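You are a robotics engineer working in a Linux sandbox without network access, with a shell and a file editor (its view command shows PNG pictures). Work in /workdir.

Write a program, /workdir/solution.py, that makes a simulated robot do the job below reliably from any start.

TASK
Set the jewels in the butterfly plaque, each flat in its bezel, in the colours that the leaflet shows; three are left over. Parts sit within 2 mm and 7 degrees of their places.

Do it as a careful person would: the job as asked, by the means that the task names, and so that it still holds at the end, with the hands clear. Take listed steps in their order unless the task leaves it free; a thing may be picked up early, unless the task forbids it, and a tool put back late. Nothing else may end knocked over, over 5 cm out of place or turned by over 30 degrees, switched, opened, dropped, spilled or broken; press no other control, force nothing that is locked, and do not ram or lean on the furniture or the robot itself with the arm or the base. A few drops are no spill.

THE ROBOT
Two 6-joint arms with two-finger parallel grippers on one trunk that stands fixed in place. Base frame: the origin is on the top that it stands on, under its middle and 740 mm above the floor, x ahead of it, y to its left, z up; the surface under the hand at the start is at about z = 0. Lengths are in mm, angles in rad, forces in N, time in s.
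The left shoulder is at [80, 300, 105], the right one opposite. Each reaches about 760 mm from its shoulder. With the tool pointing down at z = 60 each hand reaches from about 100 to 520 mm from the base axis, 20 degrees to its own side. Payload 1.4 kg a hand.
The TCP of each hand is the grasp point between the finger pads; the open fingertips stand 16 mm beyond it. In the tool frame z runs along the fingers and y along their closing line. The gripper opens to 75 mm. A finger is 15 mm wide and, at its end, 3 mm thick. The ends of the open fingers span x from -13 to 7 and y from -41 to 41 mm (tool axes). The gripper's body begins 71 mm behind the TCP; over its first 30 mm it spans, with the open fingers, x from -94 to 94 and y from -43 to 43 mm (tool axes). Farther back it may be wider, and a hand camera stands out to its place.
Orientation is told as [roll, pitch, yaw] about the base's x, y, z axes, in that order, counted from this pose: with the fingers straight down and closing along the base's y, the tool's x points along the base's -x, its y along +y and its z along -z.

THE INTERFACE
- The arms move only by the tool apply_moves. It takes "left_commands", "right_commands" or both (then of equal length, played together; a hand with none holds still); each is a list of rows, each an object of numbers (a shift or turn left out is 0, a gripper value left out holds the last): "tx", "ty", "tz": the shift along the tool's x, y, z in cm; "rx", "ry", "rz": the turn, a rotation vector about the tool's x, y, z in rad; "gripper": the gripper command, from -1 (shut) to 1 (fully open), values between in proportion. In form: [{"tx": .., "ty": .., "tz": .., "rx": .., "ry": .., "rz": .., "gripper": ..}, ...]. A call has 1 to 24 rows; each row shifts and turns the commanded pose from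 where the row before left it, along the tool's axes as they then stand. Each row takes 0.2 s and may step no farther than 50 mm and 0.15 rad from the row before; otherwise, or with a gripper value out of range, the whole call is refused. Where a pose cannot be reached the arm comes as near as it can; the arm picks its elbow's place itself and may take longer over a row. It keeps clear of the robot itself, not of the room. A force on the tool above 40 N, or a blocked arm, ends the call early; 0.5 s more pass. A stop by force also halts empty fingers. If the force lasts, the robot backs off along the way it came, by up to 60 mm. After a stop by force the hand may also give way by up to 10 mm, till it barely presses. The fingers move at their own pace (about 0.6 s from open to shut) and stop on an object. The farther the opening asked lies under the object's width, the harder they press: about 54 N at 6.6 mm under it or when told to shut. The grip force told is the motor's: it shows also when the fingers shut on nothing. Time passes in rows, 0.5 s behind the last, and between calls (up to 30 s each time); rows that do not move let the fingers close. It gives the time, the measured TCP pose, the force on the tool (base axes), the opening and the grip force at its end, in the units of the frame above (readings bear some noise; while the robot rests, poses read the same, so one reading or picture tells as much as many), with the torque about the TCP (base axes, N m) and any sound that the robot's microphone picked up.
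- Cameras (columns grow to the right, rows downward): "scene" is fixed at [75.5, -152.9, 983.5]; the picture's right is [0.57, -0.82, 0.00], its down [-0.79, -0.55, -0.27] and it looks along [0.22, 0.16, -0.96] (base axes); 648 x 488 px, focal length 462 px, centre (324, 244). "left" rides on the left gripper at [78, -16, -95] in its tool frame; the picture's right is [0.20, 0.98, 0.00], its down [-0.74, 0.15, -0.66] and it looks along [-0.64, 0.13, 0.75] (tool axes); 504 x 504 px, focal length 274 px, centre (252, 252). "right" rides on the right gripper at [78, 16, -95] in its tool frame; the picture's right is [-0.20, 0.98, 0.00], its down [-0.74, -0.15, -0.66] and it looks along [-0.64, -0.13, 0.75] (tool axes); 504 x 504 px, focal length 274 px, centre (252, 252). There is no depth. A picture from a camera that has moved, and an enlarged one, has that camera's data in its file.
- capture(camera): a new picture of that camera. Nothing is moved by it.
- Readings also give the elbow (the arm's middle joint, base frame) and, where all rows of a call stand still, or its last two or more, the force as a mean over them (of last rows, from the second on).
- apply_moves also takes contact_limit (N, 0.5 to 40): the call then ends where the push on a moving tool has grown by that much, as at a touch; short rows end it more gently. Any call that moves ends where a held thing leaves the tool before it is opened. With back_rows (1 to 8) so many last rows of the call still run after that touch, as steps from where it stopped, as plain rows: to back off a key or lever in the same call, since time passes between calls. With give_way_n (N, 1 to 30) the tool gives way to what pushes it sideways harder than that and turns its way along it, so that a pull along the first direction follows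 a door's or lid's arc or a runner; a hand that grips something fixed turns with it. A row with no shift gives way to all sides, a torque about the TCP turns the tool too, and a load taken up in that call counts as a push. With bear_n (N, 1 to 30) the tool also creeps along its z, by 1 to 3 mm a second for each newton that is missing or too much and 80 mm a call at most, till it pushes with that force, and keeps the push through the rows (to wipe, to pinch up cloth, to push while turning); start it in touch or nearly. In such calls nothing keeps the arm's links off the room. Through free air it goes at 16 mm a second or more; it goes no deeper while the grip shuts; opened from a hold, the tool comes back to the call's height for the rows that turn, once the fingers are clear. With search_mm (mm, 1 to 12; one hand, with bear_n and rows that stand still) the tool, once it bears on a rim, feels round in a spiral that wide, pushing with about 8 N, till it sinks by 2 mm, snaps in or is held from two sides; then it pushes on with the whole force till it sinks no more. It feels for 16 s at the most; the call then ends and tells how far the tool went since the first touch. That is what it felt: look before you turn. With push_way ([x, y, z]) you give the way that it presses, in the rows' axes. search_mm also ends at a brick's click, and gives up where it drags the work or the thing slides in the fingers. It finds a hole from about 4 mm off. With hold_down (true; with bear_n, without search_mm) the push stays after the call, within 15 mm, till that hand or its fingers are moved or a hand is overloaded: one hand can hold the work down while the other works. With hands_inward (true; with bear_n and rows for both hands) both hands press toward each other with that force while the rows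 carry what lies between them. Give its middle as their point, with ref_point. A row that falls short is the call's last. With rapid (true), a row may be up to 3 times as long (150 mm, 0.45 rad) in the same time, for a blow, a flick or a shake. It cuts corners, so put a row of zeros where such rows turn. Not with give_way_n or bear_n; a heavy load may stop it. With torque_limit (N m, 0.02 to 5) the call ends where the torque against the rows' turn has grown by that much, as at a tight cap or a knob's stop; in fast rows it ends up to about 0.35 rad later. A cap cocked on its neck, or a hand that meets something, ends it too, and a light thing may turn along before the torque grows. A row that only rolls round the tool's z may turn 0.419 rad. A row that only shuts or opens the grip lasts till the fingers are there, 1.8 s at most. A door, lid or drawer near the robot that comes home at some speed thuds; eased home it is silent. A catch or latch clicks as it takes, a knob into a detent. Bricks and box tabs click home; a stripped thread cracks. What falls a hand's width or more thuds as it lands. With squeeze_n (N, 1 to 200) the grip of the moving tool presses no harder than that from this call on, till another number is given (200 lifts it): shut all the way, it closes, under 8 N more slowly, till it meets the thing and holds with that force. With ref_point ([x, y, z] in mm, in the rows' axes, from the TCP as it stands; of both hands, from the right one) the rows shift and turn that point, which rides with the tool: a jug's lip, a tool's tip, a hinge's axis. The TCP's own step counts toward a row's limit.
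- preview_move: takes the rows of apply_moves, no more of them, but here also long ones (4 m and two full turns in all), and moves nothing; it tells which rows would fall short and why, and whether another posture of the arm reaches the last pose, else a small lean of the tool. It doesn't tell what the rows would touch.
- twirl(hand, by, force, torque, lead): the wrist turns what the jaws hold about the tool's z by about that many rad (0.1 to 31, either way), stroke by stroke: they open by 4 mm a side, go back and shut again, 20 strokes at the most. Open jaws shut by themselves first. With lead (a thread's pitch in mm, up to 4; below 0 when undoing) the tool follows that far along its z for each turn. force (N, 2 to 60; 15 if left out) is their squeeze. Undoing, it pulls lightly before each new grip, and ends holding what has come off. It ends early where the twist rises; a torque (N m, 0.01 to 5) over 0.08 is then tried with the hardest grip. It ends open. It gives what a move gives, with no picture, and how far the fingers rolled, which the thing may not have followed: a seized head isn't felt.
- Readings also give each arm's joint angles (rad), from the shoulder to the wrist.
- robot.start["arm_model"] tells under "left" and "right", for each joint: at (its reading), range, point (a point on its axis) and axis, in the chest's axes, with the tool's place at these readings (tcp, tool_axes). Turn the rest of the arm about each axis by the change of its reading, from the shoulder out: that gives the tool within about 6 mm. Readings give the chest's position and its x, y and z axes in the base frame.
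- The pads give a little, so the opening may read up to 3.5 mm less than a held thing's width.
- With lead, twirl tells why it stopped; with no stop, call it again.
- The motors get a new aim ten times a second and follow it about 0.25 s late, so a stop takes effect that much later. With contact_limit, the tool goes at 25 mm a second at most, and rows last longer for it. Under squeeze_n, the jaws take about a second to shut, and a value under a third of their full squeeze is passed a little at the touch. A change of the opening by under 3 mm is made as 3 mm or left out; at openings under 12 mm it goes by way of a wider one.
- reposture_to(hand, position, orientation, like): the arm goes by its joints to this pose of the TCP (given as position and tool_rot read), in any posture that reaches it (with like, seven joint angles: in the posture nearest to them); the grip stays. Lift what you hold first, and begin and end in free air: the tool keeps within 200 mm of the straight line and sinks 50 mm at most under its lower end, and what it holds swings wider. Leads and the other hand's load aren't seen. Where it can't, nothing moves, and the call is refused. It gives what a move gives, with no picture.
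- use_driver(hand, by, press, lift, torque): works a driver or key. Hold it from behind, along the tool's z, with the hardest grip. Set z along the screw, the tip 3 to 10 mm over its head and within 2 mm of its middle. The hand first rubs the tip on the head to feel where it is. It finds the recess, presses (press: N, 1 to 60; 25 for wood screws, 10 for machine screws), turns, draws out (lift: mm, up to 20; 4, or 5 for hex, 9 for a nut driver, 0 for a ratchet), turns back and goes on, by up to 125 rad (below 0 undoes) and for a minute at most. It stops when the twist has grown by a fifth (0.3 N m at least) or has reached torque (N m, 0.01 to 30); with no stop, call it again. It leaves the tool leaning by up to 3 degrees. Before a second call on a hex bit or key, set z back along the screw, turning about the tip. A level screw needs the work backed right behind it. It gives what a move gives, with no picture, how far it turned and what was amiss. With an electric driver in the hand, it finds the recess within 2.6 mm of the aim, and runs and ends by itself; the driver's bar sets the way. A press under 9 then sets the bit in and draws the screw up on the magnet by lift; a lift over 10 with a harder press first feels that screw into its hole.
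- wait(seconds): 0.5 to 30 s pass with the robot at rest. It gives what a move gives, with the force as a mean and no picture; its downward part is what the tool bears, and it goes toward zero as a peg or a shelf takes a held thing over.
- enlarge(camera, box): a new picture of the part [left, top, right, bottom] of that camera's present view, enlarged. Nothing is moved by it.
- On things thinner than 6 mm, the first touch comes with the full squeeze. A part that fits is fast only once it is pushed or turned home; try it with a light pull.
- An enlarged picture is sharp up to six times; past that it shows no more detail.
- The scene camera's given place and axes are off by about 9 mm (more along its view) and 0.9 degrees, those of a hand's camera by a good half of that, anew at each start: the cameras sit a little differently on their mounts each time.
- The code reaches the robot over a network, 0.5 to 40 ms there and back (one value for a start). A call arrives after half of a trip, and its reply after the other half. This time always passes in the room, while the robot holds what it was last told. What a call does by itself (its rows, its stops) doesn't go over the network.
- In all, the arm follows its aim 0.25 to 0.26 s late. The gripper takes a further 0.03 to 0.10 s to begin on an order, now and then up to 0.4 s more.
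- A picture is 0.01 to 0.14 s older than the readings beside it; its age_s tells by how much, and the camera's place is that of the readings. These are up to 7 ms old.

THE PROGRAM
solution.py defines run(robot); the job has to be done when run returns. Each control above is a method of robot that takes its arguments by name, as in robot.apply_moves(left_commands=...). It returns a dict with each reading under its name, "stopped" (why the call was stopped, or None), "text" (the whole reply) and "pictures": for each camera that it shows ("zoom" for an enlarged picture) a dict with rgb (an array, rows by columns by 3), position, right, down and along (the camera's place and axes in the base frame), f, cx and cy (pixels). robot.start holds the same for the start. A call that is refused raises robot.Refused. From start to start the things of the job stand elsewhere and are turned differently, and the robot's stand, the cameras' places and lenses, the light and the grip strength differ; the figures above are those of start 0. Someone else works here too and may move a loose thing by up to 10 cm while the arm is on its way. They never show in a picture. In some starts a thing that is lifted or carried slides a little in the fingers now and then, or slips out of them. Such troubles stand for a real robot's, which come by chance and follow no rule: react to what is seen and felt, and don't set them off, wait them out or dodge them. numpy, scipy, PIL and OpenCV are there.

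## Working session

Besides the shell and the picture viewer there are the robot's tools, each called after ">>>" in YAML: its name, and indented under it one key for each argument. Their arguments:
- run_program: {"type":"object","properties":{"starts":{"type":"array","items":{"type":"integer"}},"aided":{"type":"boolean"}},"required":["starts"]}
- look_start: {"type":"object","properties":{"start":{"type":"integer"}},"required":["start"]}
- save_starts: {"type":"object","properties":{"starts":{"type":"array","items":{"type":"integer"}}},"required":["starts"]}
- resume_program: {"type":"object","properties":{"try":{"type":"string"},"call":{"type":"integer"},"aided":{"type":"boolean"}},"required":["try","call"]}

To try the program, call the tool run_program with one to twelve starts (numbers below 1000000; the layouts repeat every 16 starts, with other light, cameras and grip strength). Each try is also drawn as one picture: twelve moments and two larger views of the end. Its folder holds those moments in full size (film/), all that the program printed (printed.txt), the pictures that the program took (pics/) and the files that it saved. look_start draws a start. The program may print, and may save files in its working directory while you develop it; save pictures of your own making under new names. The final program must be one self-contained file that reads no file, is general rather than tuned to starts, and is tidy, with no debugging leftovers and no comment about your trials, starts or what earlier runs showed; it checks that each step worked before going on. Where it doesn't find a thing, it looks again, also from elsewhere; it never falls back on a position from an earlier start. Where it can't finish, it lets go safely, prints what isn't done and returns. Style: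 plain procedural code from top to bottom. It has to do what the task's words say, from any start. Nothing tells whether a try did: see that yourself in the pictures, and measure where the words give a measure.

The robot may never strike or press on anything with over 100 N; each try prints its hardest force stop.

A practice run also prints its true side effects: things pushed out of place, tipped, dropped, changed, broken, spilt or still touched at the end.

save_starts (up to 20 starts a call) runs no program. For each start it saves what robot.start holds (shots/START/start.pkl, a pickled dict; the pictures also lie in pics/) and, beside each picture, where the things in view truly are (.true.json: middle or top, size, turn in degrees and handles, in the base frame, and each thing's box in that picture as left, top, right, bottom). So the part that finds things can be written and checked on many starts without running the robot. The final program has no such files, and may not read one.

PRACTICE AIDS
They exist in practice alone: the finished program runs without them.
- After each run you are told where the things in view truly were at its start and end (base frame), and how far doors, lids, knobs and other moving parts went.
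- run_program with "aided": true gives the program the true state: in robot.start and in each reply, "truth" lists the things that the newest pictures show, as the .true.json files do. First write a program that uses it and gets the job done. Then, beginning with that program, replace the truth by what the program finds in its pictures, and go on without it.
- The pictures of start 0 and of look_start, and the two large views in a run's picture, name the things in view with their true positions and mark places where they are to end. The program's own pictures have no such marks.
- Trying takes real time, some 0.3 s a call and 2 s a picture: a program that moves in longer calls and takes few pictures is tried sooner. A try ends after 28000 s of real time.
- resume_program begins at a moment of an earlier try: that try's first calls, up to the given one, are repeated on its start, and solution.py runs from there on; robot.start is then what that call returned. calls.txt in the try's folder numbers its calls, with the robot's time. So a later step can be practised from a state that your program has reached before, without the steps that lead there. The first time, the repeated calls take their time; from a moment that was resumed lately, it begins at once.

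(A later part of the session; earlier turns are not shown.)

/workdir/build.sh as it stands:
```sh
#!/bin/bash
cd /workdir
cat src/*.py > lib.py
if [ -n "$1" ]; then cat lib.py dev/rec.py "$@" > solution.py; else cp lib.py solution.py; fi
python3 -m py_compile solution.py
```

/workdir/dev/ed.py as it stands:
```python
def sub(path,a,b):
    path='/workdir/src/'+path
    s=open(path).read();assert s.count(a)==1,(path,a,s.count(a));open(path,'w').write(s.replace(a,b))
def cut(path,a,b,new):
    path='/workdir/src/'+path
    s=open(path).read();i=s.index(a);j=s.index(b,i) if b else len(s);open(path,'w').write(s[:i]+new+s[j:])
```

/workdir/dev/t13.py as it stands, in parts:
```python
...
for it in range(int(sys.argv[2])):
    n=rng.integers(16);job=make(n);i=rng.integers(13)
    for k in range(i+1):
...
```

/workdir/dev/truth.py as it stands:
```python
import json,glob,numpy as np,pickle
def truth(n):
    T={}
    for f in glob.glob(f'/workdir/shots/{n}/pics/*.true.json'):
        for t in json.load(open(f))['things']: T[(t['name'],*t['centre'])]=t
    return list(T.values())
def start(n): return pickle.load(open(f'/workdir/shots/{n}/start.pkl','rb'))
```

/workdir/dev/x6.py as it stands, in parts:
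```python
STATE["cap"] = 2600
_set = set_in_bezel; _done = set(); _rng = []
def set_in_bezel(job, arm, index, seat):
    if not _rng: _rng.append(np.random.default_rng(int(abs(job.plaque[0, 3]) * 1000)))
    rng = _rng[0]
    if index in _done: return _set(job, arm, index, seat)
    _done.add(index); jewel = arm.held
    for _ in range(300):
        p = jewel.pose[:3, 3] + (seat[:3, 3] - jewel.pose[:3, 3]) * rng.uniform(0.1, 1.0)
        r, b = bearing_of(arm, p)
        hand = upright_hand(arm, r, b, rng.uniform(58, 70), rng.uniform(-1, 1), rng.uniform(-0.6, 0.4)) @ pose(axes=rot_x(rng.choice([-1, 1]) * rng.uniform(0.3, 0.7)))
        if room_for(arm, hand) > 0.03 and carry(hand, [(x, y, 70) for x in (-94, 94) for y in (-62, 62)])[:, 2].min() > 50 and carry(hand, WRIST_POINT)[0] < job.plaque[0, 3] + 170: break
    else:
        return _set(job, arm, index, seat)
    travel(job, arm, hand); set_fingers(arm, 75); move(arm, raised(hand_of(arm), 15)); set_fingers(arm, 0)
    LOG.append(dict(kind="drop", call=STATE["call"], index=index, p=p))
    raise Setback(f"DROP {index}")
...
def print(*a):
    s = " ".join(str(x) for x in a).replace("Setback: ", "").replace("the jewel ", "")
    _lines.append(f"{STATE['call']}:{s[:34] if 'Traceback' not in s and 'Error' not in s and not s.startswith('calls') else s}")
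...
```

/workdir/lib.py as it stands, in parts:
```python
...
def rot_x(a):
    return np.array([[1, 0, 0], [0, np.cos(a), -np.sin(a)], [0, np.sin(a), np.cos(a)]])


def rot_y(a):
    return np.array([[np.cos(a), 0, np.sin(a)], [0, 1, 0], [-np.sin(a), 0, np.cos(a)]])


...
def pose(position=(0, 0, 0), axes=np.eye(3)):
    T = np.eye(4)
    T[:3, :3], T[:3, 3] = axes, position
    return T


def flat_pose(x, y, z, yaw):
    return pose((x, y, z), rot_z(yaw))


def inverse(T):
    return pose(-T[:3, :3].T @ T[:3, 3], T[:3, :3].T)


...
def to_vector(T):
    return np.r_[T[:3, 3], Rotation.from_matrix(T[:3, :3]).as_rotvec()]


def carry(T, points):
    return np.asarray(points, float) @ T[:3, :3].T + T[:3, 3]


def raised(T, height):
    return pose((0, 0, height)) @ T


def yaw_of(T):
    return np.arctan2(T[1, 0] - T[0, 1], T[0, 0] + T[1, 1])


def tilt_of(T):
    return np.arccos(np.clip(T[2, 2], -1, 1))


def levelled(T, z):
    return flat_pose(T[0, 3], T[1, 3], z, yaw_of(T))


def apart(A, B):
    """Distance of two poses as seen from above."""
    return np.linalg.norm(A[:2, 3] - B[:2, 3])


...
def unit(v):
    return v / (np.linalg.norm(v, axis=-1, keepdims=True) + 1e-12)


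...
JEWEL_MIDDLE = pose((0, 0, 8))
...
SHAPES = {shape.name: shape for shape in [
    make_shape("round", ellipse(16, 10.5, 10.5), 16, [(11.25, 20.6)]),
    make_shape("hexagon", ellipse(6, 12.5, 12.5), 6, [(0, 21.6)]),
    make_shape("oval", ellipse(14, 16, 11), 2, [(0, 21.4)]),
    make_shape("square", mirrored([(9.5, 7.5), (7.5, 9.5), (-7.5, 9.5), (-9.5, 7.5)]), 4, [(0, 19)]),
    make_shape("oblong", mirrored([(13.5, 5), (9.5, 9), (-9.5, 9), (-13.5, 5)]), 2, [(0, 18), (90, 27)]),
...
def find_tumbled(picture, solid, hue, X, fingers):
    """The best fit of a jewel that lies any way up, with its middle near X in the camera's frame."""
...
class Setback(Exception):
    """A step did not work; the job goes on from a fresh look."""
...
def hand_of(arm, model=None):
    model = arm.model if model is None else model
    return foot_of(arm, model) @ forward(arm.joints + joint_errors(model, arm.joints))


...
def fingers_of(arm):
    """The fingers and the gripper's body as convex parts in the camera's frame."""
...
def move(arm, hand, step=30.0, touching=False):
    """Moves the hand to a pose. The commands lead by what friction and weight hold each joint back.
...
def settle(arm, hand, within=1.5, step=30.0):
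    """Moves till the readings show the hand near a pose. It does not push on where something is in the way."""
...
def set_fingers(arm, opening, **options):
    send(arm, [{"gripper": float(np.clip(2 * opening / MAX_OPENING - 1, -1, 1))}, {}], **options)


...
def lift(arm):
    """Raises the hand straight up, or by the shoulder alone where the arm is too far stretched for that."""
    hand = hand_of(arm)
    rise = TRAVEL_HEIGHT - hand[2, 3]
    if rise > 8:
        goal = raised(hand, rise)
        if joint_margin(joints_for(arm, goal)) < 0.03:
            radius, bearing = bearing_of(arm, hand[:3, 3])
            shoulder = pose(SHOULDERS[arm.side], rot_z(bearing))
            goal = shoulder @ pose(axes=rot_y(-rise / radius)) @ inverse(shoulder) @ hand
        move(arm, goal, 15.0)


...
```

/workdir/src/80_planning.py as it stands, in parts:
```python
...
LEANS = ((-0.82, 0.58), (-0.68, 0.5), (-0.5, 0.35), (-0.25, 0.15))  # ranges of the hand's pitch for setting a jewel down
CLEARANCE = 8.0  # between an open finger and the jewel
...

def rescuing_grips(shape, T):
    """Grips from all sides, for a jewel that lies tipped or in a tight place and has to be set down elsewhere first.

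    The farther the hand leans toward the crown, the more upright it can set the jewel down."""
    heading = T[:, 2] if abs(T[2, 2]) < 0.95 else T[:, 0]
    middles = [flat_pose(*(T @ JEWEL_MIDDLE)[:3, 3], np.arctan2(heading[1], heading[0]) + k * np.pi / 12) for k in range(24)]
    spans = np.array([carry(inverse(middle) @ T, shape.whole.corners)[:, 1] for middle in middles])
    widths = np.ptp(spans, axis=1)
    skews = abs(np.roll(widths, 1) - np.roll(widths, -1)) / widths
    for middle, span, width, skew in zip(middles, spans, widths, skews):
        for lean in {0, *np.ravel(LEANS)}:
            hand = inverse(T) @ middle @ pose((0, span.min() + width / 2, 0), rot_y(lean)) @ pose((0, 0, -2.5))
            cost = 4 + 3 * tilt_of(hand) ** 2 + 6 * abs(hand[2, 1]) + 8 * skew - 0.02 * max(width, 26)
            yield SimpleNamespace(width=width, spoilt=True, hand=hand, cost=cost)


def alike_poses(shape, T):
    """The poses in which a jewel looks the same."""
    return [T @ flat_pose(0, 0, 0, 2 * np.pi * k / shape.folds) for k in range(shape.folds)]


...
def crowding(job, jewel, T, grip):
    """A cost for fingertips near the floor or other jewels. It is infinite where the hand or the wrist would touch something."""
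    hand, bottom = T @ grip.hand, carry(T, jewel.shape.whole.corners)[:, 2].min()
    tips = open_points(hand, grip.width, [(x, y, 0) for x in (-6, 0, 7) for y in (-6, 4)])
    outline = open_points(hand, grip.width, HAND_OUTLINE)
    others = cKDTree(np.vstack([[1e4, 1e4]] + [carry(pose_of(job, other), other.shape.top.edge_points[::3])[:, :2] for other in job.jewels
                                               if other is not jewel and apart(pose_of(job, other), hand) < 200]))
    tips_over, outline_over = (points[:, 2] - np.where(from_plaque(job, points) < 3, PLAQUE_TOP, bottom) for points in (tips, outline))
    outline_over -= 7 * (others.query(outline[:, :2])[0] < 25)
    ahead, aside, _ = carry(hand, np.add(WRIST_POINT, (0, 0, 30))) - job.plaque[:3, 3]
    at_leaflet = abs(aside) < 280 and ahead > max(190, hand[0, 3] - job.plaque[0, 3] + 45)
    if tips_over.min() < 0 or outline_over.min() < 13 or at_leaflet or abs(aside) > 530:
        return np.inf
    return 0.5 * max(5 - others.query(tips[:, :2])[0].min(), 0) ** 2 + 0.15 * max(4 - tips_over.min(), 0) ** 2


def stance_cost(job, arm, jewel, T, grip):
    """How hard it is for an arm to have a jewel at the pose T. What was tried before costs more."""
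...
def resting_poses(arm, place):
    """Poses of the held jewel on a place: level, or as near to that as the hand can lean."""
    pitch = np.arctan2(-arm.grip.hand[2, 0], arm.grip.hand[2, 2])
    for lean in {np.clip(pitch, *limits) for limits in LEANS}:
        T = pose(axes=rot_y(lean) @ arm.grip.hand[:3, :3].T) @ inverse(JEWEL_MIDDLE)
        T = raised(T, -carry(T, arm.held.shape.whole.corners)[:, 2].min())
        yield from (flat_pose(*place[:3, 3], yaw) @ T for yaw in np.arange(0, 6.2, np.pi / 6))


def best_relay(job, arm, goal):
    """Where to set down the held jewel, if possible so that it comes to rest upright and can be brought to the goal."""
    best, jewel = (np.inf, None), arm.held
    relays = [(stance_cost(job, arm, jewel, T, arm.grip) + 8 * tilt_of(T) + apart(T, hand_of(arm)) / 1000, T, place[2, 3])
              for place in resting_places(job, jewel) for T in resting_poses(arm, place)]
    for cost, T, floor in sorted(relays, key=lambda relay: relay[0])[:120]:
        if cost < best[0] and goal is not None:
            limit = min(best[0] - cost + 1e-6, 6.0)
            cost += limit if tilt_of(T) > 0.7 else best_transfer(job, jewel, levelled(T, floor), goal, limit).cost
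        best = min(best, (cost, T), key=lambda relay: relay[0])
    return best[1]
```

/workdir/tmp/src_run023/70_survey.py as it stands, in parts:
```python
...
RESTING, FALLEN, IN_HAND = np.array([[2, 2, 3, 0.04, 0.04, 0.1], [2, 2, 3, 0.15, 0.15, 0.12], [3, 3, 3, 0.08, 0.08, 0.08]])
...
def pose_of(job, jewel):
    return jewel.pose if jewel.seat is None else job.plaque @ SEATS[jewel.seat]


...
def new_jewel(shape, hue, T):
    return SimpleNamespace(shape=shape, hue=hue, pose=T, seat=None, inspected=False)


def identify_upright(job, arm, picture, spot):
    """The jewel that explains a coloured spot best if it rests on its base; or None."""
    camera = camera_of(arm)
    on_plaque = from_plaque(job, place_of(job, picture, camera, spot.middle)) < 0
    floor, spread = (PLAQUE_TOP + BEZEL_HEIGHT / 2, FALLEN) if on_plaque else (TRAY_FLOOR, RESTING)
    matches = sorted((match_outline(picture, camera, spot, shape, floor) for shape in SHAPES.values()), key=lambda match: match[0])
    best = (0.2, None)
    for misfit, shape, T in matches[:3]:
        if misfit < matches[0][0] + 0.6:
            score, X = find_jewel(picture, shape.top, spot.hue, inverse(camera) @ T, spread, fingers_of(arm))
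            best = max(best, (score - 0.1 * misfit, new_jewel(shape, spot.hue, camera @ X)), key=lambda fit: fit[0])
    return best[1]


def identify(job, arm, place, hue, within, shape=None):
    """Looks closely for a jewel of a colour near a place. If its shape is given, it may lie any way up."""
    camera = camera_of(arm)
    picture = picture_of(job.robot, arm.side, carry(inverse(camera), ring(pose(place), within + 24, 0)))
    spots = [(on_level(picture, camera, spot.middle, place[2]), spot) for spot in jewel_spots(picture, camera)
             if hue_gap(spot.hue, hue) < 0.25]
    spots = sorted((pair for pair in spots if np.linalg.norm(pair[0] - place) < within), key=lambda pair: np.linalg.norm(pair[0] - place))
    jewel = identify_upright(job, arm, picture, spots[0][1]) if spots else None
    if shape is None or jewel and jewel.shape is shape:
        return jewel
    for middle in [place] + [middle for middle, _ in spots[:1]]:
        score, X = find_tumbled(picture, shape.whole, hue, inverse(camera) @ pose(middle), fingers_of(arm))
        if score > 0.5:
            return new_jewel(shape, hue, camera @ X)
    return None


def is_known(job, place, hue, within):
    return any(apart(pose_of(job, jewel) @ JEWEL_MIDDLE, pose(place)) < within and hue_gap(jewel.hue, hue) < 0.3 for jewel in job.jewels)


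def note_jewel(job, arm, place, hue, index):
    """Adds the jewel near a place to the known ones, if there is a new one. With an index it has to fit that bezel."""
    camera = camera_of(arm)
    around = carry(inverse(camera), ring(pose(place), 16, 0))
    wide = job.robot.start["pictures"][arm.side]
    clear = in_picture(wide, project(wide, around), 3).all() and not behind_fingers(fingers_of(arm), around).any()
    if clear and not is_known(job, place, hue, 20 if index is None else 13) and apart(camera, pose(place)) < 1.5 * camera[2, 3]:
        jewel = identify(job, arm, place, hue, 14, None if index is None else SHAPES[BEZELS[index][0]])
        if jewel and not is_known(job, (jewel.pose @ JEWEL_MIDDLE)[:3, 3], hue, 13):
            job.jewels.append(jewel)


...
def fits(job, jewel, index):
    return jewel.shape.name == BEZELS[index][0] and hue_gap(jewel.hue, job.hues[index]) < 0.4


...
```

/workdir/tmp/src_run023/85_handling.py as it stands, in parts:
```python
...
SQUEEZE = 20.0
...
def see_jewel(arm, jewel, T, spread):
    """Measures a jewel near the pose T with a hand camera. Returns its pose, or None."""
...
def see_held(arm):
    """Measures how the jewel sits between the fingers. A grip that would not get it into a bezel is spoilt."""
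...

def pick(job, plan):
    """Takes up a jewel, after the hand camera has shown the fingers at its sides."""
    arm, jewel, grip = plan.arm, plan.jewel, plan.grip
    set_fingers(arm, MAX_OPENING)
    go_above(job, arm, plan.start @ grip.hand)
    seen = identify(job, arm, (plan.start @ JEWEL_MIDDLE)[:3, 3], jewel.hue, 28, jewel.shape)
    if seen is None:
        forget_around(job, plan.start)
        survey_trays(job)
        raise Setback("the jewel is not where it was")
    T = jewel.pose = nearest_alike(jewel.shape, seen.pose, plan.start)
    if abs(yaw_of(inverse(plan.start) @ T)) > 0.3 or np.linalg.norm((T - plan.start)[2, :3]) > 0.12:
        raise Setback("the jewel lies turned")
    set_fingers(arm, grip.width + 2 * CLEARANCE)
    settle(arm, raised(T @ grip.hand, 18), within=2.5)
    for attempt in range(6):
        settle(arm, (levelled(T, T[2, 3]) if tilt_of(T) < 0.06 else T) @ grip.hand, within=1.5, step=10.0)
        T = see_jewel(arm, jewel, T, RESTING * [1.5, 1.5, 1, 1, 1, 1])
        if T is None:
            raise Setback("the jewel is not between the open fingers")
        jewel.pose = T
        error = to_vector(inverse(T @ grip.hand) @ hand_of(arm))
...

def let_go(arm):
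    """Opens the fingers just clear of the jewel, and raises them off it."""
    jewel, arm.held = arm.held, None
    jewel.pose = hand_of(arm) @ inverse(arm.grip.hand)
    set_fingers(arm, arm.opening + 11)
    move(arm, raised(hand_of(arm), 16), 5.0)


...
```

```bash
cd /workdir/dev; cat > e.py <<'EOF'
from ed import *
f='70_survey.py'
sub(f,'''    return SimpleNamespace(shape=shape, hue=hue, pose=T, seat=None, inspected=False)''',
'''    return SimpleNamespace(shape=shape, hue=hue, pose=T, seat=None, on_tray=False, inspected=False)''')
sub(f,'''    """The jewel that explains a coloured spot best if it rests on its base; or None."""''',
'''    """The jewel that explains a coloured spot best if it rests on its base, or None; with how well it fits."""''')
sub(f,'''key=lambda fit: fit[0])
    return best[1]
''','''key=lambda fit: fit[0])
    return best
''')
cut(f,'    jewel = identify_upright(job, arm, picture, spots[0][1])','def is_known','''    score, jewel = identify_upright(job, arm, picture, spots[0][1]) if spots else (0, None)
    if shape and jewel and jewel.shape is not shape:
        score, jewel = 0, None
    for middle in [place] + [middle for middle, _ in spots[:1]]:
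        if shape and score < 0.3:
            fit, X = find_tumbled(picture, shape.whole, hue, inverse(camera) @ pose(middle), fingers_of(arm))
            if fit > 0.5:
                score, jewel = fit, new_jewel(shape, hue, camera @ X)
    seated = [pose_of(job, other) for other in job.jewels if other.seat is not None]
    return jewel if jewel and all(apart(jewel.pose @ JEWEL_MIDDLE, T) > 13 for T in seated) else None


''')
sub(f,'''            job.jewels.append(jewel)
''','''            jewel.on_tray = index is None
            job.jewels.append(jewel)
''')
f='80_planning.py'
cut(f,'def rescuing_grips','def alike_poses','''def rescuing_grips(shape, T):
    """Grips from all sides, for a jewel that lies tipped or in a tight place and has to be set down elsewhere first.

    The farther the hand leans toward the crown, the more upright it can set the jewel down.
    The pads should meet the jewel squarely, and where it is widest."""
    heading = T[:, 2] if abs(T[2, 2]) < 0.95 else T[:, 0]
    middles = [flat_pose(*(T @ JEWEL_MIDDLE)[:3, 3], np.arctan2(heading[1], heading[0]) + k * np.pi / 12) for k in range(24)]
    spans = np.array([carry(inverse(middle) @ T, shape.whole.edge_points)[:, 1] for middle in middles])
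    widths = np.ptp(spans, axis=1)
    skews = abs(np.roll(widths, 1) - np.roll(widths, -1)) / widths
    for middle, span, width, skew in zip(middles, spans, widths, skews):
        for lean in {0, *np.ravel(LEANS)}:
            hand = inverse(T) @ middle @ pose((0, span.min() + width / 2, 0), rot_y(lean)) @ pose((0, 0, -2.5))
            x, y, z = carry(inverse(hand), shape.whole.edge_points).T
            missed = width - np.ptp(y[(abs(x) < 7) & (z > -1)])
            cost = 4 + 3 * tilt_of(hand) ** 2 + 6 * abs(hand[2, 1]) + 8 * skew + 3 * missed - 0.02 * max(width, 26)
            yield SimpleNamespace(width=width, spoilt=True, hand=hand, cost=cost)


''')
sub(f,'''for x in (-6, 0, 7) for y in (-6, 4)])''','''for x in (-6, 0, 7) for y in (-6, -1, 4)])''')
sub(f,'''other.shape.top.edge_points[::3])''','''other.shape.top.edge_points[::2])''')
sub(f,'''    return 0.5 * max(5 - others.query(tips[:, :2])[0].min(), 0) ** 2 + 0.15 * max(4 - tips_over.min(), 0) ** 2
''','''    gap = others.query(tips[:, :2])[0].min()
    return 0.5 * max(5 - gap, 0) ** 2 + 20 * (gap < 1.5) + 0.15 * max(4 - tips_over.min(), 0) ** 2
''')
cut(f,'    pitch = np.arctan2(-arm.grip.hand[2, 0], arm.grip.hand[2, 2])','        T = raised(T, -carry','''    x, y, z = arm.grip.hand[2, :3]
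    pitch, roll = np.arctan2(-x, z) * (abs(y) < 0.8), np.arcsin(y)
    for leans in {(np.clip(roll, low, -low), np.clip(pitch, low, high)) for low, high in LEANS}:
        T = pose(axes=rot_x(leans[0]) @ rot_y(leans[1]) @ arm.grip.hand[:3, :3].T) @ inverse(JEWEL_MIDDLE)
''')
f='85_handling.py'
cut(f,'    set_fingers(arm, grip.width + 2 * CLEARANCE)','def let_go','''    job.tried += 2 * [T @ grip.hand]
    reach_round(arm, jewel, grip)
    set_fingers(arm, 0, squeeze_n=SQUEEZE)
    if abs(arm.opening - grip.width) > 4.5:
        set_fingers(arm, grip.width + 2 * CLEARANCE)
        raise Setback("the fingers did not close on the jewel's sides")
    arm.held, arm.grip = jewel, grip
    if jewel.on_tray and tilt_of(jewel.pose) < 0.1 and all(apart(jewel.pose, place) > 30 for place in job.vacated):
        job.vacated.append(jewel.pose)
    move(arm, raised(hand_of(arm), 15), 10.0)
    see_held(arm)


''')
sub(f,'''def pick(job, plan):''','''def reach_round(arm, jewel, grip):
    """Brings the open fingers to a jewel's sides. A hand that leans far may lose sight of it there."""
    set_fingers(arm, grip.width + 2 * CLEARANCE)
    settle(arm, raised(jewel.pose @ grip.hand, 18), within=2.5)
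    for attempt in range(6):
        T = jewel.pose
        settle(arm, (levelled(T, T[2, 3]) if tilt_of(T) < 0.06 else T) @ grip.hand, within=1.5, step=10.0)
        T = see_jewel(arm, jewel, T, RESTING * [1.5, 1.5, 1, 1, 1, 1])
        if T is None and tilt_of(hand_of(arm)) > 0.6:
            return
        if T is None:
            raise Setback("the jewel is not between the open fingers")
        jewel.pose = T
        error = to_vector(inverse(T @ grip.hand) @ hand_of(arm))
        error[2] = hand_of(arm)[2, 3] - (T @ grip.hand)[2, 3]
        if (abs(error) < np.array([2.0, 2.5, 1.6, 0.06, 0.06, 0.06]) * (1 + 0.1 * attempt)).all():
            return
    raise Setback("the fingers do not come to the jewel's sides")


def pick(job, plan):''')
sub(f,'''    move(arm, raised(hand_of(arm), 16), 5.0)
''','''    hand = hand_of(arm)
    move(arm, hand @ pose(16 * unit(hand[2, :3] * [1, 0, 1])), 5.0)
''')
EOF
python3 e.py; ../build.sh; python3 t6.py | cut -c1-260 & python3 t13.py 1 40 | cut -c1-200; wait
```

```text
0 r2.1/-1 l2.6/-2 l1.1/0 r3.2/-3 r4.2/-4 l0.9/0 l1.3/0 r4.0/3 RELAY(r/0 0.0>1.3 1s) l1.0/0 r2.1/0 l1.2/0 l1.2/0 1
1 r1.7/-1 r3.4/-2 l1.1/0 r1.1/0 r2.3/-2 l1.5/0 l1.0/0 r1.2/0 r3.0/1 r1.3/0 l1.3/0 l1.9/-1 l1.5/0 0
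2 r1.5/0 r1.1/0 l1.1/0 r1.5/0 r1.6/0 l1.4/0 l1.2/0 r1.6/0 r2.1/1 l1.0/0 r1.6/0 l1.3/0 l1.4/0 0
3 r1.6/0 r1.3/0 l1.0/0 r3.1/-3 r1.1/0 l0.9/0 l2.3/1 RELAY(r/0 0.0>2.4 0s) r1.8/0 l1.1/0 r1.0/0 l0.9/0 l1.2/0 1
4 r1.2/0 r1.4/0 l1.1/0 r1.1/0 r1.9/0 l0.9/0 l2.1/0 r1.7/0 RELAY(r/3 0.0>1.9 1s) r1.0/0 l2.3/-2 l1.3/0 l1.7/-1 1
5 r1.3/0 r1.7/0 l1.1/0 r1.1/0 r1.5/0 l0.9/0 l1.5/0 r1.7/0 RELAY(r/4 0.0>1.6 0s) r0.9/0 l2.3/1 l1.3/0 l1.7/-1 1
6 l1.6/0 l1.5/0 l1.1/0 l1.2/0 r2.8/-2 l1.0/0 l1.2/0 l2.7/1 RELAY(r/0 0.0>1.3 0s) l1.0/0 l1.7/-1 l1.1/0 l1.3/0 1
7 r1.4/0 r1.7/0 l1.0/0 r1.4/0 r1.6/0 l1.4/0 l2.7/2 r4.6/4 RELAY(r/0 0.0>1.6 0s) r0.9/0 l1.6/-1 l1.2/0 l1.3/0 1
8 l1.8/0 l1.2/0 l1.0/0 l1.6/0 l3.4/-3 l1.2/0 l1.0/0 l1.6/0 RELAY(r/-2 0.0>1.2 0s) l1.0/0 l1.7/-1 l1.1/0 l1.2/0 1
9 r1.8/0 r1.5/0 l1.7/-1 r2.3/-2 r1.1/0 l3.0/2 l2.1/0 r3.0/1 RELAY(r/3 0.0>1.2 0s) l1.4/0 r1.2/0 l1.3/0 l1.1/0 1
10 r1.1/0 r1.0/0 l1.2/0 r1.2/0 r1.9/0 l1.6/-1 l1.5/0 r1.4/0 r2.4/0 l1.0/0 r1.7/0 l1.3/0 l1.4/0 0
11 RELAY(r/0 0.0>1.1 0s) l2.6/1 l1.1/0 l2.4/-2 r1.4/0 l1.5/-1 l1.0/0 r3.3/2 r1.8/-1 l1.1/0 r2.1/-1 l1.4/0 l1.1/0 1
12 r1.1/0 r1.0/0 l1.4/0 r1.1/0 r2.7/-2 l1.0/0 l2.0/0 r1.5/0 RELAY(r/-2 0.0>1.4 0s) r1.4/0 l4.1/-4 l1.7/0 l2.5/-2 1
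13 l1.7/0 l1.8/0 l1.1/0 l1.2/0 l2.2/0 l1.0/0 l1.3/0 l1.7/0 l2.0/0 l1.0/0 l1.2/0 l1.1/0 l1.4/0 0
14 r1.0/0 r1.6/0 l2.0/0 r1.0/0 r1.1/0 r2.1/0 l1.8/0 r1.5/0 r1.2/0 r1.1/0 l1.0/0 l1.8/0 l1.3/0 0
15 l1.9/0 l1.3/0 l0.9/0 l1.8/0 l3.1/-3 l4.3/4 l1.0/0 l2.9/1 l2.0/0 l0.9/0 l1.4/0 l1.3/0 l1.1/0 1
7 round (222,208) d108 90 [r w21 -0.68 r-0.00>0.58 18] 0 direct 1s
13 square (264,382) d36 90 [l w24 -0.68 r-0.00>0.58 18] 0 direct 1s
15 oblong (211,66) d31 180 [r w28 -0.82 r-0.00>0.58 100] 90 [l w27 -0.82 r0.00>0.58 10] 0 direct 0s
7 round (224,233) d131 124 [l w21 -0.82 r-0.00>0.58 44] 0 direct 0s
9 round (384,64) d-49 90 [r w21 -0.68 r-0.00>0.58 18] 0 direct 2s
13 round (281,413) d65 90 [l w21 -0.68 r0.00>0.58 18] 0 direct 1s
4 hexagon (396,-142) d14 90 [l w25 -0.68 r0.00>0.58 18] 0 direct 1s
8 square (373,93) d17 180 [r w19 -0.68 r0.00>0.58 108] 90 [l w19 -0.82 r0.00>0.58 10] 0 direct 1s
1 round (294,-4) d-59 90 [l w23 -0.82 r0.00>0.15 35] 0 direct 1s
14 marquise (247,-181) d-12 90 [r w40 0.50 r-0.00>-0.82 14] 0 direct 0s
11 teardrop (262,74) d-69 180 [r w27 -0.82 r-0.00>0.58 100] 90 [l w39 -0.82 r-0.00>0.58 10] 0 direct 1s
10 round (300,-49) d-46 180 [r w21 -0.82 r-0.00>0.58 100] 90 [l w21 -0.82 r-0.00>0.58 10] 0 direct 2s
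10 square (265,257) d154 90 [l w19 -0.82 r0.00>0.58 10] 0 direct 0s
2 oblong (202,-123) d66 180 [r w18 -0.82 r0.00>0.58 100] 90 [l w18 -0.82 r0.00>0.58 10] 0 direct 0s
[1.   1.38 0.75] [1.   2.   2.82]
```

```bash
cd /workdir/dev; python3 t6.py | sed 's/ [0-9]*s)/)/; s/ [0-9]*$//' > ../tmp/new.txt; cat ../tmp/src_run023/*.py > ../lib.py; python3 t6.py | sed 's/ [0-9]*s)/)/; s/ [0-9]*$//' > ../tmp/old.txt; ../build.sh; git diff --no-index --word-diff=plain -U0 ../tmp/old.txt ../tmp/new.txt | grep -o '^[0-9]* \|\[-[^]]*-\]{+[^}]*+}' | tr '\n' ' '; echo; sed 's/i=rng.integers(13)/i=rng.integers(7,9)/; s/it<14/it<24/' t13.py > t13b.py; python3 t13b.py 2 24 | cut -c1-200
```

```text
13 teardrop (221,-64) d137 90 [r w39 -0.82 r-0.00>0.58 10] 0 direct 0s
15 teardrop (223,-110) d204 90 [r w39 0.58 r0.00>-0.25 42] 0 direct 0s
2 teardrop (246,-42) d-14 90 [l w39 -0.50 r-0.00>0.58 28] 0 direct 0s
13 teardrop (329,89) d-9 90 [l w27 0.35 r0.00>-0.82 23] 0 direct 0s
14 teardrop (355,-285) d49 180 [r w27 -0.82 r-0.00>0.58 100] 90 [r w39 0.58 r0.00>-0.82 10] 0 direct 1s
8 teardrop (363,239) d-69 90 [l w29 -0.82 r-0.00>0.58 10] 0 direct 0s
13 teardrop (421,245) d-29 180 [l w27 -0.68 r-0.00>0.58 108] 180 [l w28 -0.82 r-0.00>0.58 100] 90 [l w39 0.50 r0.00>-0.82 14] 0 direct 1s
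10 teardrop (299,-171) d73 180 [r w41 -0.82 r-0.00>0.58 100] 90 [l w39 -0.68 r-0.00>0.58 18] 0 direct 1s
11 teardrop (321,-15) d14 180 [r w28 -0.68 r-0.00>0.58 108] 180 [r w27 -0.82 r0.00>0.58 100] 90 [r w27 0.58 r-0.00>-0.82 10] 0 direct 1s
2 teardrop (170,-255) d197 180 [l w27 -0.82 r-0.00>0.58 100] 90 [r w27 -0.82 r-0.00>0.58 10] 0 direct 1s
7 teardrop (267,5) d-90 180 [l w27 -0.82 r-0.00>0.58 100] 90 [l w27 0.58 r0.00>-0.82 10] 0 direct 1s
8 teardrop (254,199) d-66 180 [r w29 -0.82 r-0.00>0.58 100] 90 [l w29 -0.82 r-0.00>0.58 10] 0 direct 1s
14 teardrop (207,-410) d217 90 [r w39 0.58 r-0.00>-0.82 10] 0 direct 0s
1 teardrop (350,-196) d68 180 [r w27 -0.82 r-0.00>0.58 100] 90 [r w27 0.58 r-0.00>-0.82 10] 0 direct 1s
4 teardrop (398,-144) d15 90 [l w39 -0.68 r-0.00>0.58 18] 0 direct 0s
3 teardrop (341,-42) d-10 180 [r w27 -0.82 r0.00>0.58 100] 90 [r w27 0.58 r-0.00>-0.82 10] 0 direct 1s
1 teardrop (330,-32) d-94 180 [l w29 -0.82 r-0.00>0.58 100] 90 [l w29 -0.82 r-0.00>0.58 10] 0 direct 1s
13 teardrop (351,150) d-68 180 [l w27 -0.82 r-0.00>0.58 100] 90 [l w39 -0.82 r0.00>0.58 10] 0 direct 1s
14 teardrop (373,-291) d50 90 [r w29 -0.68 r0.00>0.58 18] 0 direct 0s
1 teardrop (349,69) d-75 90 [l w39 0.50 r-0.00>-0.82 14] 0 direct 0s
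10 teardrop (254,-136) d39 180 [r w27 -0.82 r-0.00>0.58 100] 90 [l w27 -0.68 r-0.00>0.58 18] 0 direct 1s
14 teardrop (187,-133) d-37 180 [l w27 -0.82 r0.00>0.58 100] 90 [r w27 -0.68 r-0.00>0.58 18] 0 direct 1s
3 teardrop (212,-198) d122 90 [r w39 0.50 r0.00>-0.82 14] 0 direct 0s
14 teardrop (261,-159) d-38 180 [r w40 -0.82 r0.00>0.58 100] 90 [r w39 0.50 r0.00>-0.82 14] 0 direct 1s
[1.   1.67 0.6 ] [1.   3.   1.47]bash: git: command not found
```

```bash
cd /workdir/dev; python3 - <<'EOF'
for a,b in zip(open('../tmp/old.txt'),open('../tmp/new.txt')):
    a,b=[x.replace('RELAY(','R').replace(' 0.0>','>').split() for x in(a,b)]
    d=[(x,y) for x,y in zip(a,b) if x!=y]
    if d: print(a[0],d)
from lg import *
sh=SHAPES['teardrop'];T=pose(axes=rot_y(0.383)@rot_x(-np.pi/2));T=raised(T,-carry(T,sh.whole.corners)[:,2].min())
print(np.sort(carry(T,sh.whole.corners)[:,2])[:8],carry(T,[25.6,0,5]))
G=sorted(rescuing_grips(sh,T),key=lambda g:g.cost)
for g in G[:8]+[g for g in G if g.width<20][:3]:
    H=T@g.hand;x,y,z=carry(inverse(g.hand),sh.whole.edge_points).T
    print(round(g.cost,1),round(g.width,1),'yaw',round(np.degrees(yaw_of(H))),'lean',round(np.arctan2(-H[2,0],H[2,2]),2),'missed',round(g.width-np.ptp(y[(abs(x)<7)&(z>-1)]),1))
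EOF
```

```text
2 [('r1.5/0', 'r1.6/0'), ('r1.5/0', 'r1.6/0')]
3 [('l4.5/3', 'Rr/0>2.4)'), ('r1.4/0', 'r1.8/0')]
10 [('l1.4/0', 'l1.5/0'), ('r1.3/0', 'r1.7/0')]
11 [('r2.5/-2', 'l2.6/1')]
13 [('l1.3/0', 'l1.8/0')]
15 [('l1.7/0', 'l1.8/0')]
[0.   0.   0.   0.   0.   0.   0.85 0.85] [23.75  5.    3.81]
12.4 39.0 yaw -90 lean -0.82 missed 2.5
13.0 39.0 yaw -90 lean -0.68 missed 2.5
13.6 39.0 yaw 90 lean 0.58 missed 2.5
14.1 39.0 yaw -90 lean -0.5 missed 2.5
14.1 39.0 yaw 90 lean 0.5 missed 2.5
14.8 38.7 yaw -120 lean -0.82 missed 1.7
15.4 38.7 yaw -120 lean -0.68 missed 1.7
15.9 38.7 yaw 60 lean 0.58 missed 1.7
16.9 16.1 yaw 180 lean 0.0 missed 0.0
16.9 16.1 yaw 180 lean -0.82 missed 0.0
16.9 16.1 yaw 180 lean 0.58 missed 0.0
```

```bash
cd /workdir/dev; cat > e.py <<'EOF'
from ed import *
f='80_planning.py'
sub(f,'(z > -1)])','(z > 0.5)])')
sub(f,'''            cost = 4 + 3 * tilt_of(hand) ** 2 + 6 * abs(hand[2, 1]) + 8 * skew + 3 * missed - 0.02 * max(width, 26)
''','''            cost = 4 + 3 * tilt_of(hand) ** 2 + 0.5 * lean ** 2 + 4 * abs(hand[2, 1]) + 8 * skew + 4 * missed - 0.02 * max(width, 26)
''')
EOF
python3 e.py; ../build.sh;  python3 t13b.py 2 16 | cut -c1-200 & python3 t13.py 3 60 | cut -c1-200 > ../tmp/o.txt; wait; cat ../tmp/o.txt
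```

```text
13 teardrop (221,-64) d137 90 [r w16 -0.00 r-0.00>0.00 61] 0 direct 0s
15 teardrop (223,-110) d204 90 [r w16 0.15 r-0.00>-0.00 61] 0 relay 0s
2 teardrop (246,-42) d-14 90 [r w16 -0.00 r0.00>-0.00 61] 0 relay 0s
13 teardrop (329,89) d-9 90 [l w27 0.35 r0.00>-0.82 23] 0 direct 1s
14 teardrop (355,-285) d49 180 [r w27 -0.82 r-0.00>0.58 100] 90 [r w16 -0.00 r0.00>-0.00 61] 0 direct 0s
8 teardrop (363,239) d-69 90 [l w29 -0.82 r-0.00>0.58 10] 0 direct 0s
13 teardrop (421,245) d-29 180 [l w27 -0.68 r-0.00>0.58 108] 180 [l w28 -0.82 r-0.00>0.58 100] 90 [l w16 -0.00 r-0.00>-0.00 61] 0 direct 1s
10 teardrop (299,-171) d73 180 [r w41 -0.82 r-0.00>0.58 100] 90 [r w16 0.15 r0.00>0.00 61] 0 direct 1s
11 teardrop (321,-15) d14 180 [r w28 -0.68 r-0.00>0.58 108] 180 [r w27 -0.82 r0.00>0.58 100] 90 [r w27 0.58 r-0.00>-0.82 10] 0 direct 1s
2 teardrop (170,-255) d197 180 [l w27 -0.82 r-0.00>0.58 100] 90 [r w27 -0.82 r-0.00>0.58 10] 0 direct 1s
7 teardrop (267,5) d-90 180 [l w27 -0.82 r-0.00>0.58 100] 90 [l w27 0.58 r0.00>-0.82 10] 0 direct 1s
8 teardrop (254,199) d-66 180 [r w29 -0.82 r-0.00>0.58 100] 90 [l w29 -0.82 r-0.00>0.58 10] 0 direct 1s
14 teardrop (207,-410) d217 90 [r w16 0.15 r0.00>0.00 61] 0 direct 0s
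1 teardrop (350,-196) d68 180 [r w27 -0.82 r-0.00>0.58 100] 90 [r w27 0.58 r-0.00>-0.82 10] 0 direct 1s
4 teardrop (398,-144) d15 90 [l w39 -0.68 r-0.00>0.58 18] 0 direct 0s
3 teardrop (341,-42) d-10 180 [r w27 -0.82 r0.00>0.58 100] 90 [r w27 0.58 r-0.00>-0.82 10] 0 direct 1s
[1.   1.69 0.6 ] [1.   3.   1.42]
12 oblong (343,-280) d93 90 [r w27 0.35 r-0.00>-0.82 23] 0 direct 0s
6 teardrop (346,41) d26 180 [r w37 -0.82 r-0.00>0.58 100] 90 [l w37 -0.68 r0.00>0.58 18] 0 direct 1s
8 round (228,283) d-55 90 [l w21 0.50 r-0.00>-0.82 14] 0 direct 1s
10 teardrop (259,-142) d46 90 [r w37 -0.50 r-0.00>0.58 28] 0 direct 0s
4 oblong (166,-113) d41 90 [l w27 -0.68 r0.00>0.50 22] 0 direct 0s
13 teardrop (421,179) d-34 180 [r w41 -0.82 r-0.00>0.58 100] 90 [r w16 0.15 r-0.00>-0.00 61] 0 direct 1s
7 round (168,95) d17 90 [r w22 -0.48 r-0.19>0.00 55] 0 direct 0s
8 teardrop (179,103) d41 180 [r w41 -0.82 r0.00>0.58 100] 90 [r w16 -0.00 r0.00>-0.00 61] 0 direct 0s
11 round (363,128) d-88 90 [l w23 0.58 r-0.00>-0.25 42] 0 direct 0s
2 oval (330,314) d169 180 [l w32 -0.82 r0.00>0.58 100] 90 [r w32 -0.82 r-0.00>0.58 10] 0 direct 1s
1 hexagon (325,-154) d28 180 [r w22 -0.82 r-0.00>0.58 100] 90 [r w25 -0.68 r-0.00>0.58 18] 0 direct 1s
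11 teardrop (298,-26) d17 90 [l w16 -0.25 r-0.00>0.00 51] 0 relay 0s
8 teardrop (392,163) d-28 180 [r w27 -0.82 r0.00>0.58 100] 90 [l w27 -0.82 r-0.00>0.58 10] 0 direct 1s
12 round (239,264) d220 124 [r w21 -0.82 r0.00>0.58 44] 0 direct 0s
14 oval (331,5) d16 180 [l w23 -0.68 r0.00>0.58 108] 180 [r w32 -0.82 r-0.00>0.58 100] 90 [r w32 0.58 r0.00>-0.82 10] 0 direct 1s
[1.   1.37 0.59] [1.   3.   1.81]
```

```bash
cd /workdir/dev; cat > e.py <<'EOF'
from ed import *
f='80_planning.py'
sub(f,'''    relays = [(stance_cost(job, arm, jewel, T, arm.grip) + 8 * tilt_of(T) + apart(T, hand_of(arm)) / 1000, T, place[2, 3])
              for place in resting_places(job, jewel) for T in resting_poses(arm, place)]
''','''    relays = [(stance_cost(job, arm, jewel, T, arm.grip) + 5 * tilt_of(T) * (1 + tilt_of(T)) + apart(T, hand_of(arm)) / 1000,
               T, place[2, 3]) for place in resting_places(job, jewel) for T in resting_poses(arm, place)]
''')
EOF
python3 e.py; ../build.sh;  python3 t13b.py 2 6 | cut -c1-200
sed 's/_done = set()/_done = []/; s/if index in _done: return/if _done.count(index) >= (2 if index == 0 else 4): return/; s/_done.add(index)/_done.append(index)/' x6.py > x7.py
cat >> x7.py <<'EOF'
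_empty = empty_bezels
def empty_bezels(job): return [i for i in _empty(job) if i in (0, 7, 8)]
EOF
cd ..; ./build.sh dev/x7.py
```

```text
13 teardrop (221,-64) d137 90 [r w16 -0.00 r-0.00>0.00 51] 0 direct 0s
15 teardrop (223,-110) d204 90 [r w16 0.15 r-0.00>-0.00 51] 0 relay 0s
2 teardrop (246,-42) d-14 90 [r w16 -0.00 r0.00>-0.00 51] 0 relay 0s
13 teardrop (329,89) d-9 90 [l w27 0.35 r0.00>-0.82 23] 0 direct 1s
14 teardrop (355,-285) d49 180 [r w27 -0.82 r-0.00>0.58 100] 90 [r w16 -0.00 r0.00>-0.00 51] 0 direct 1s
8 teardrop (363,239) d-69 90 [l w29 -0.82 r-0.00>0.58 10] 0 direct 0s
[1.   1.17 0.37] [1.   2.   0.53]
```

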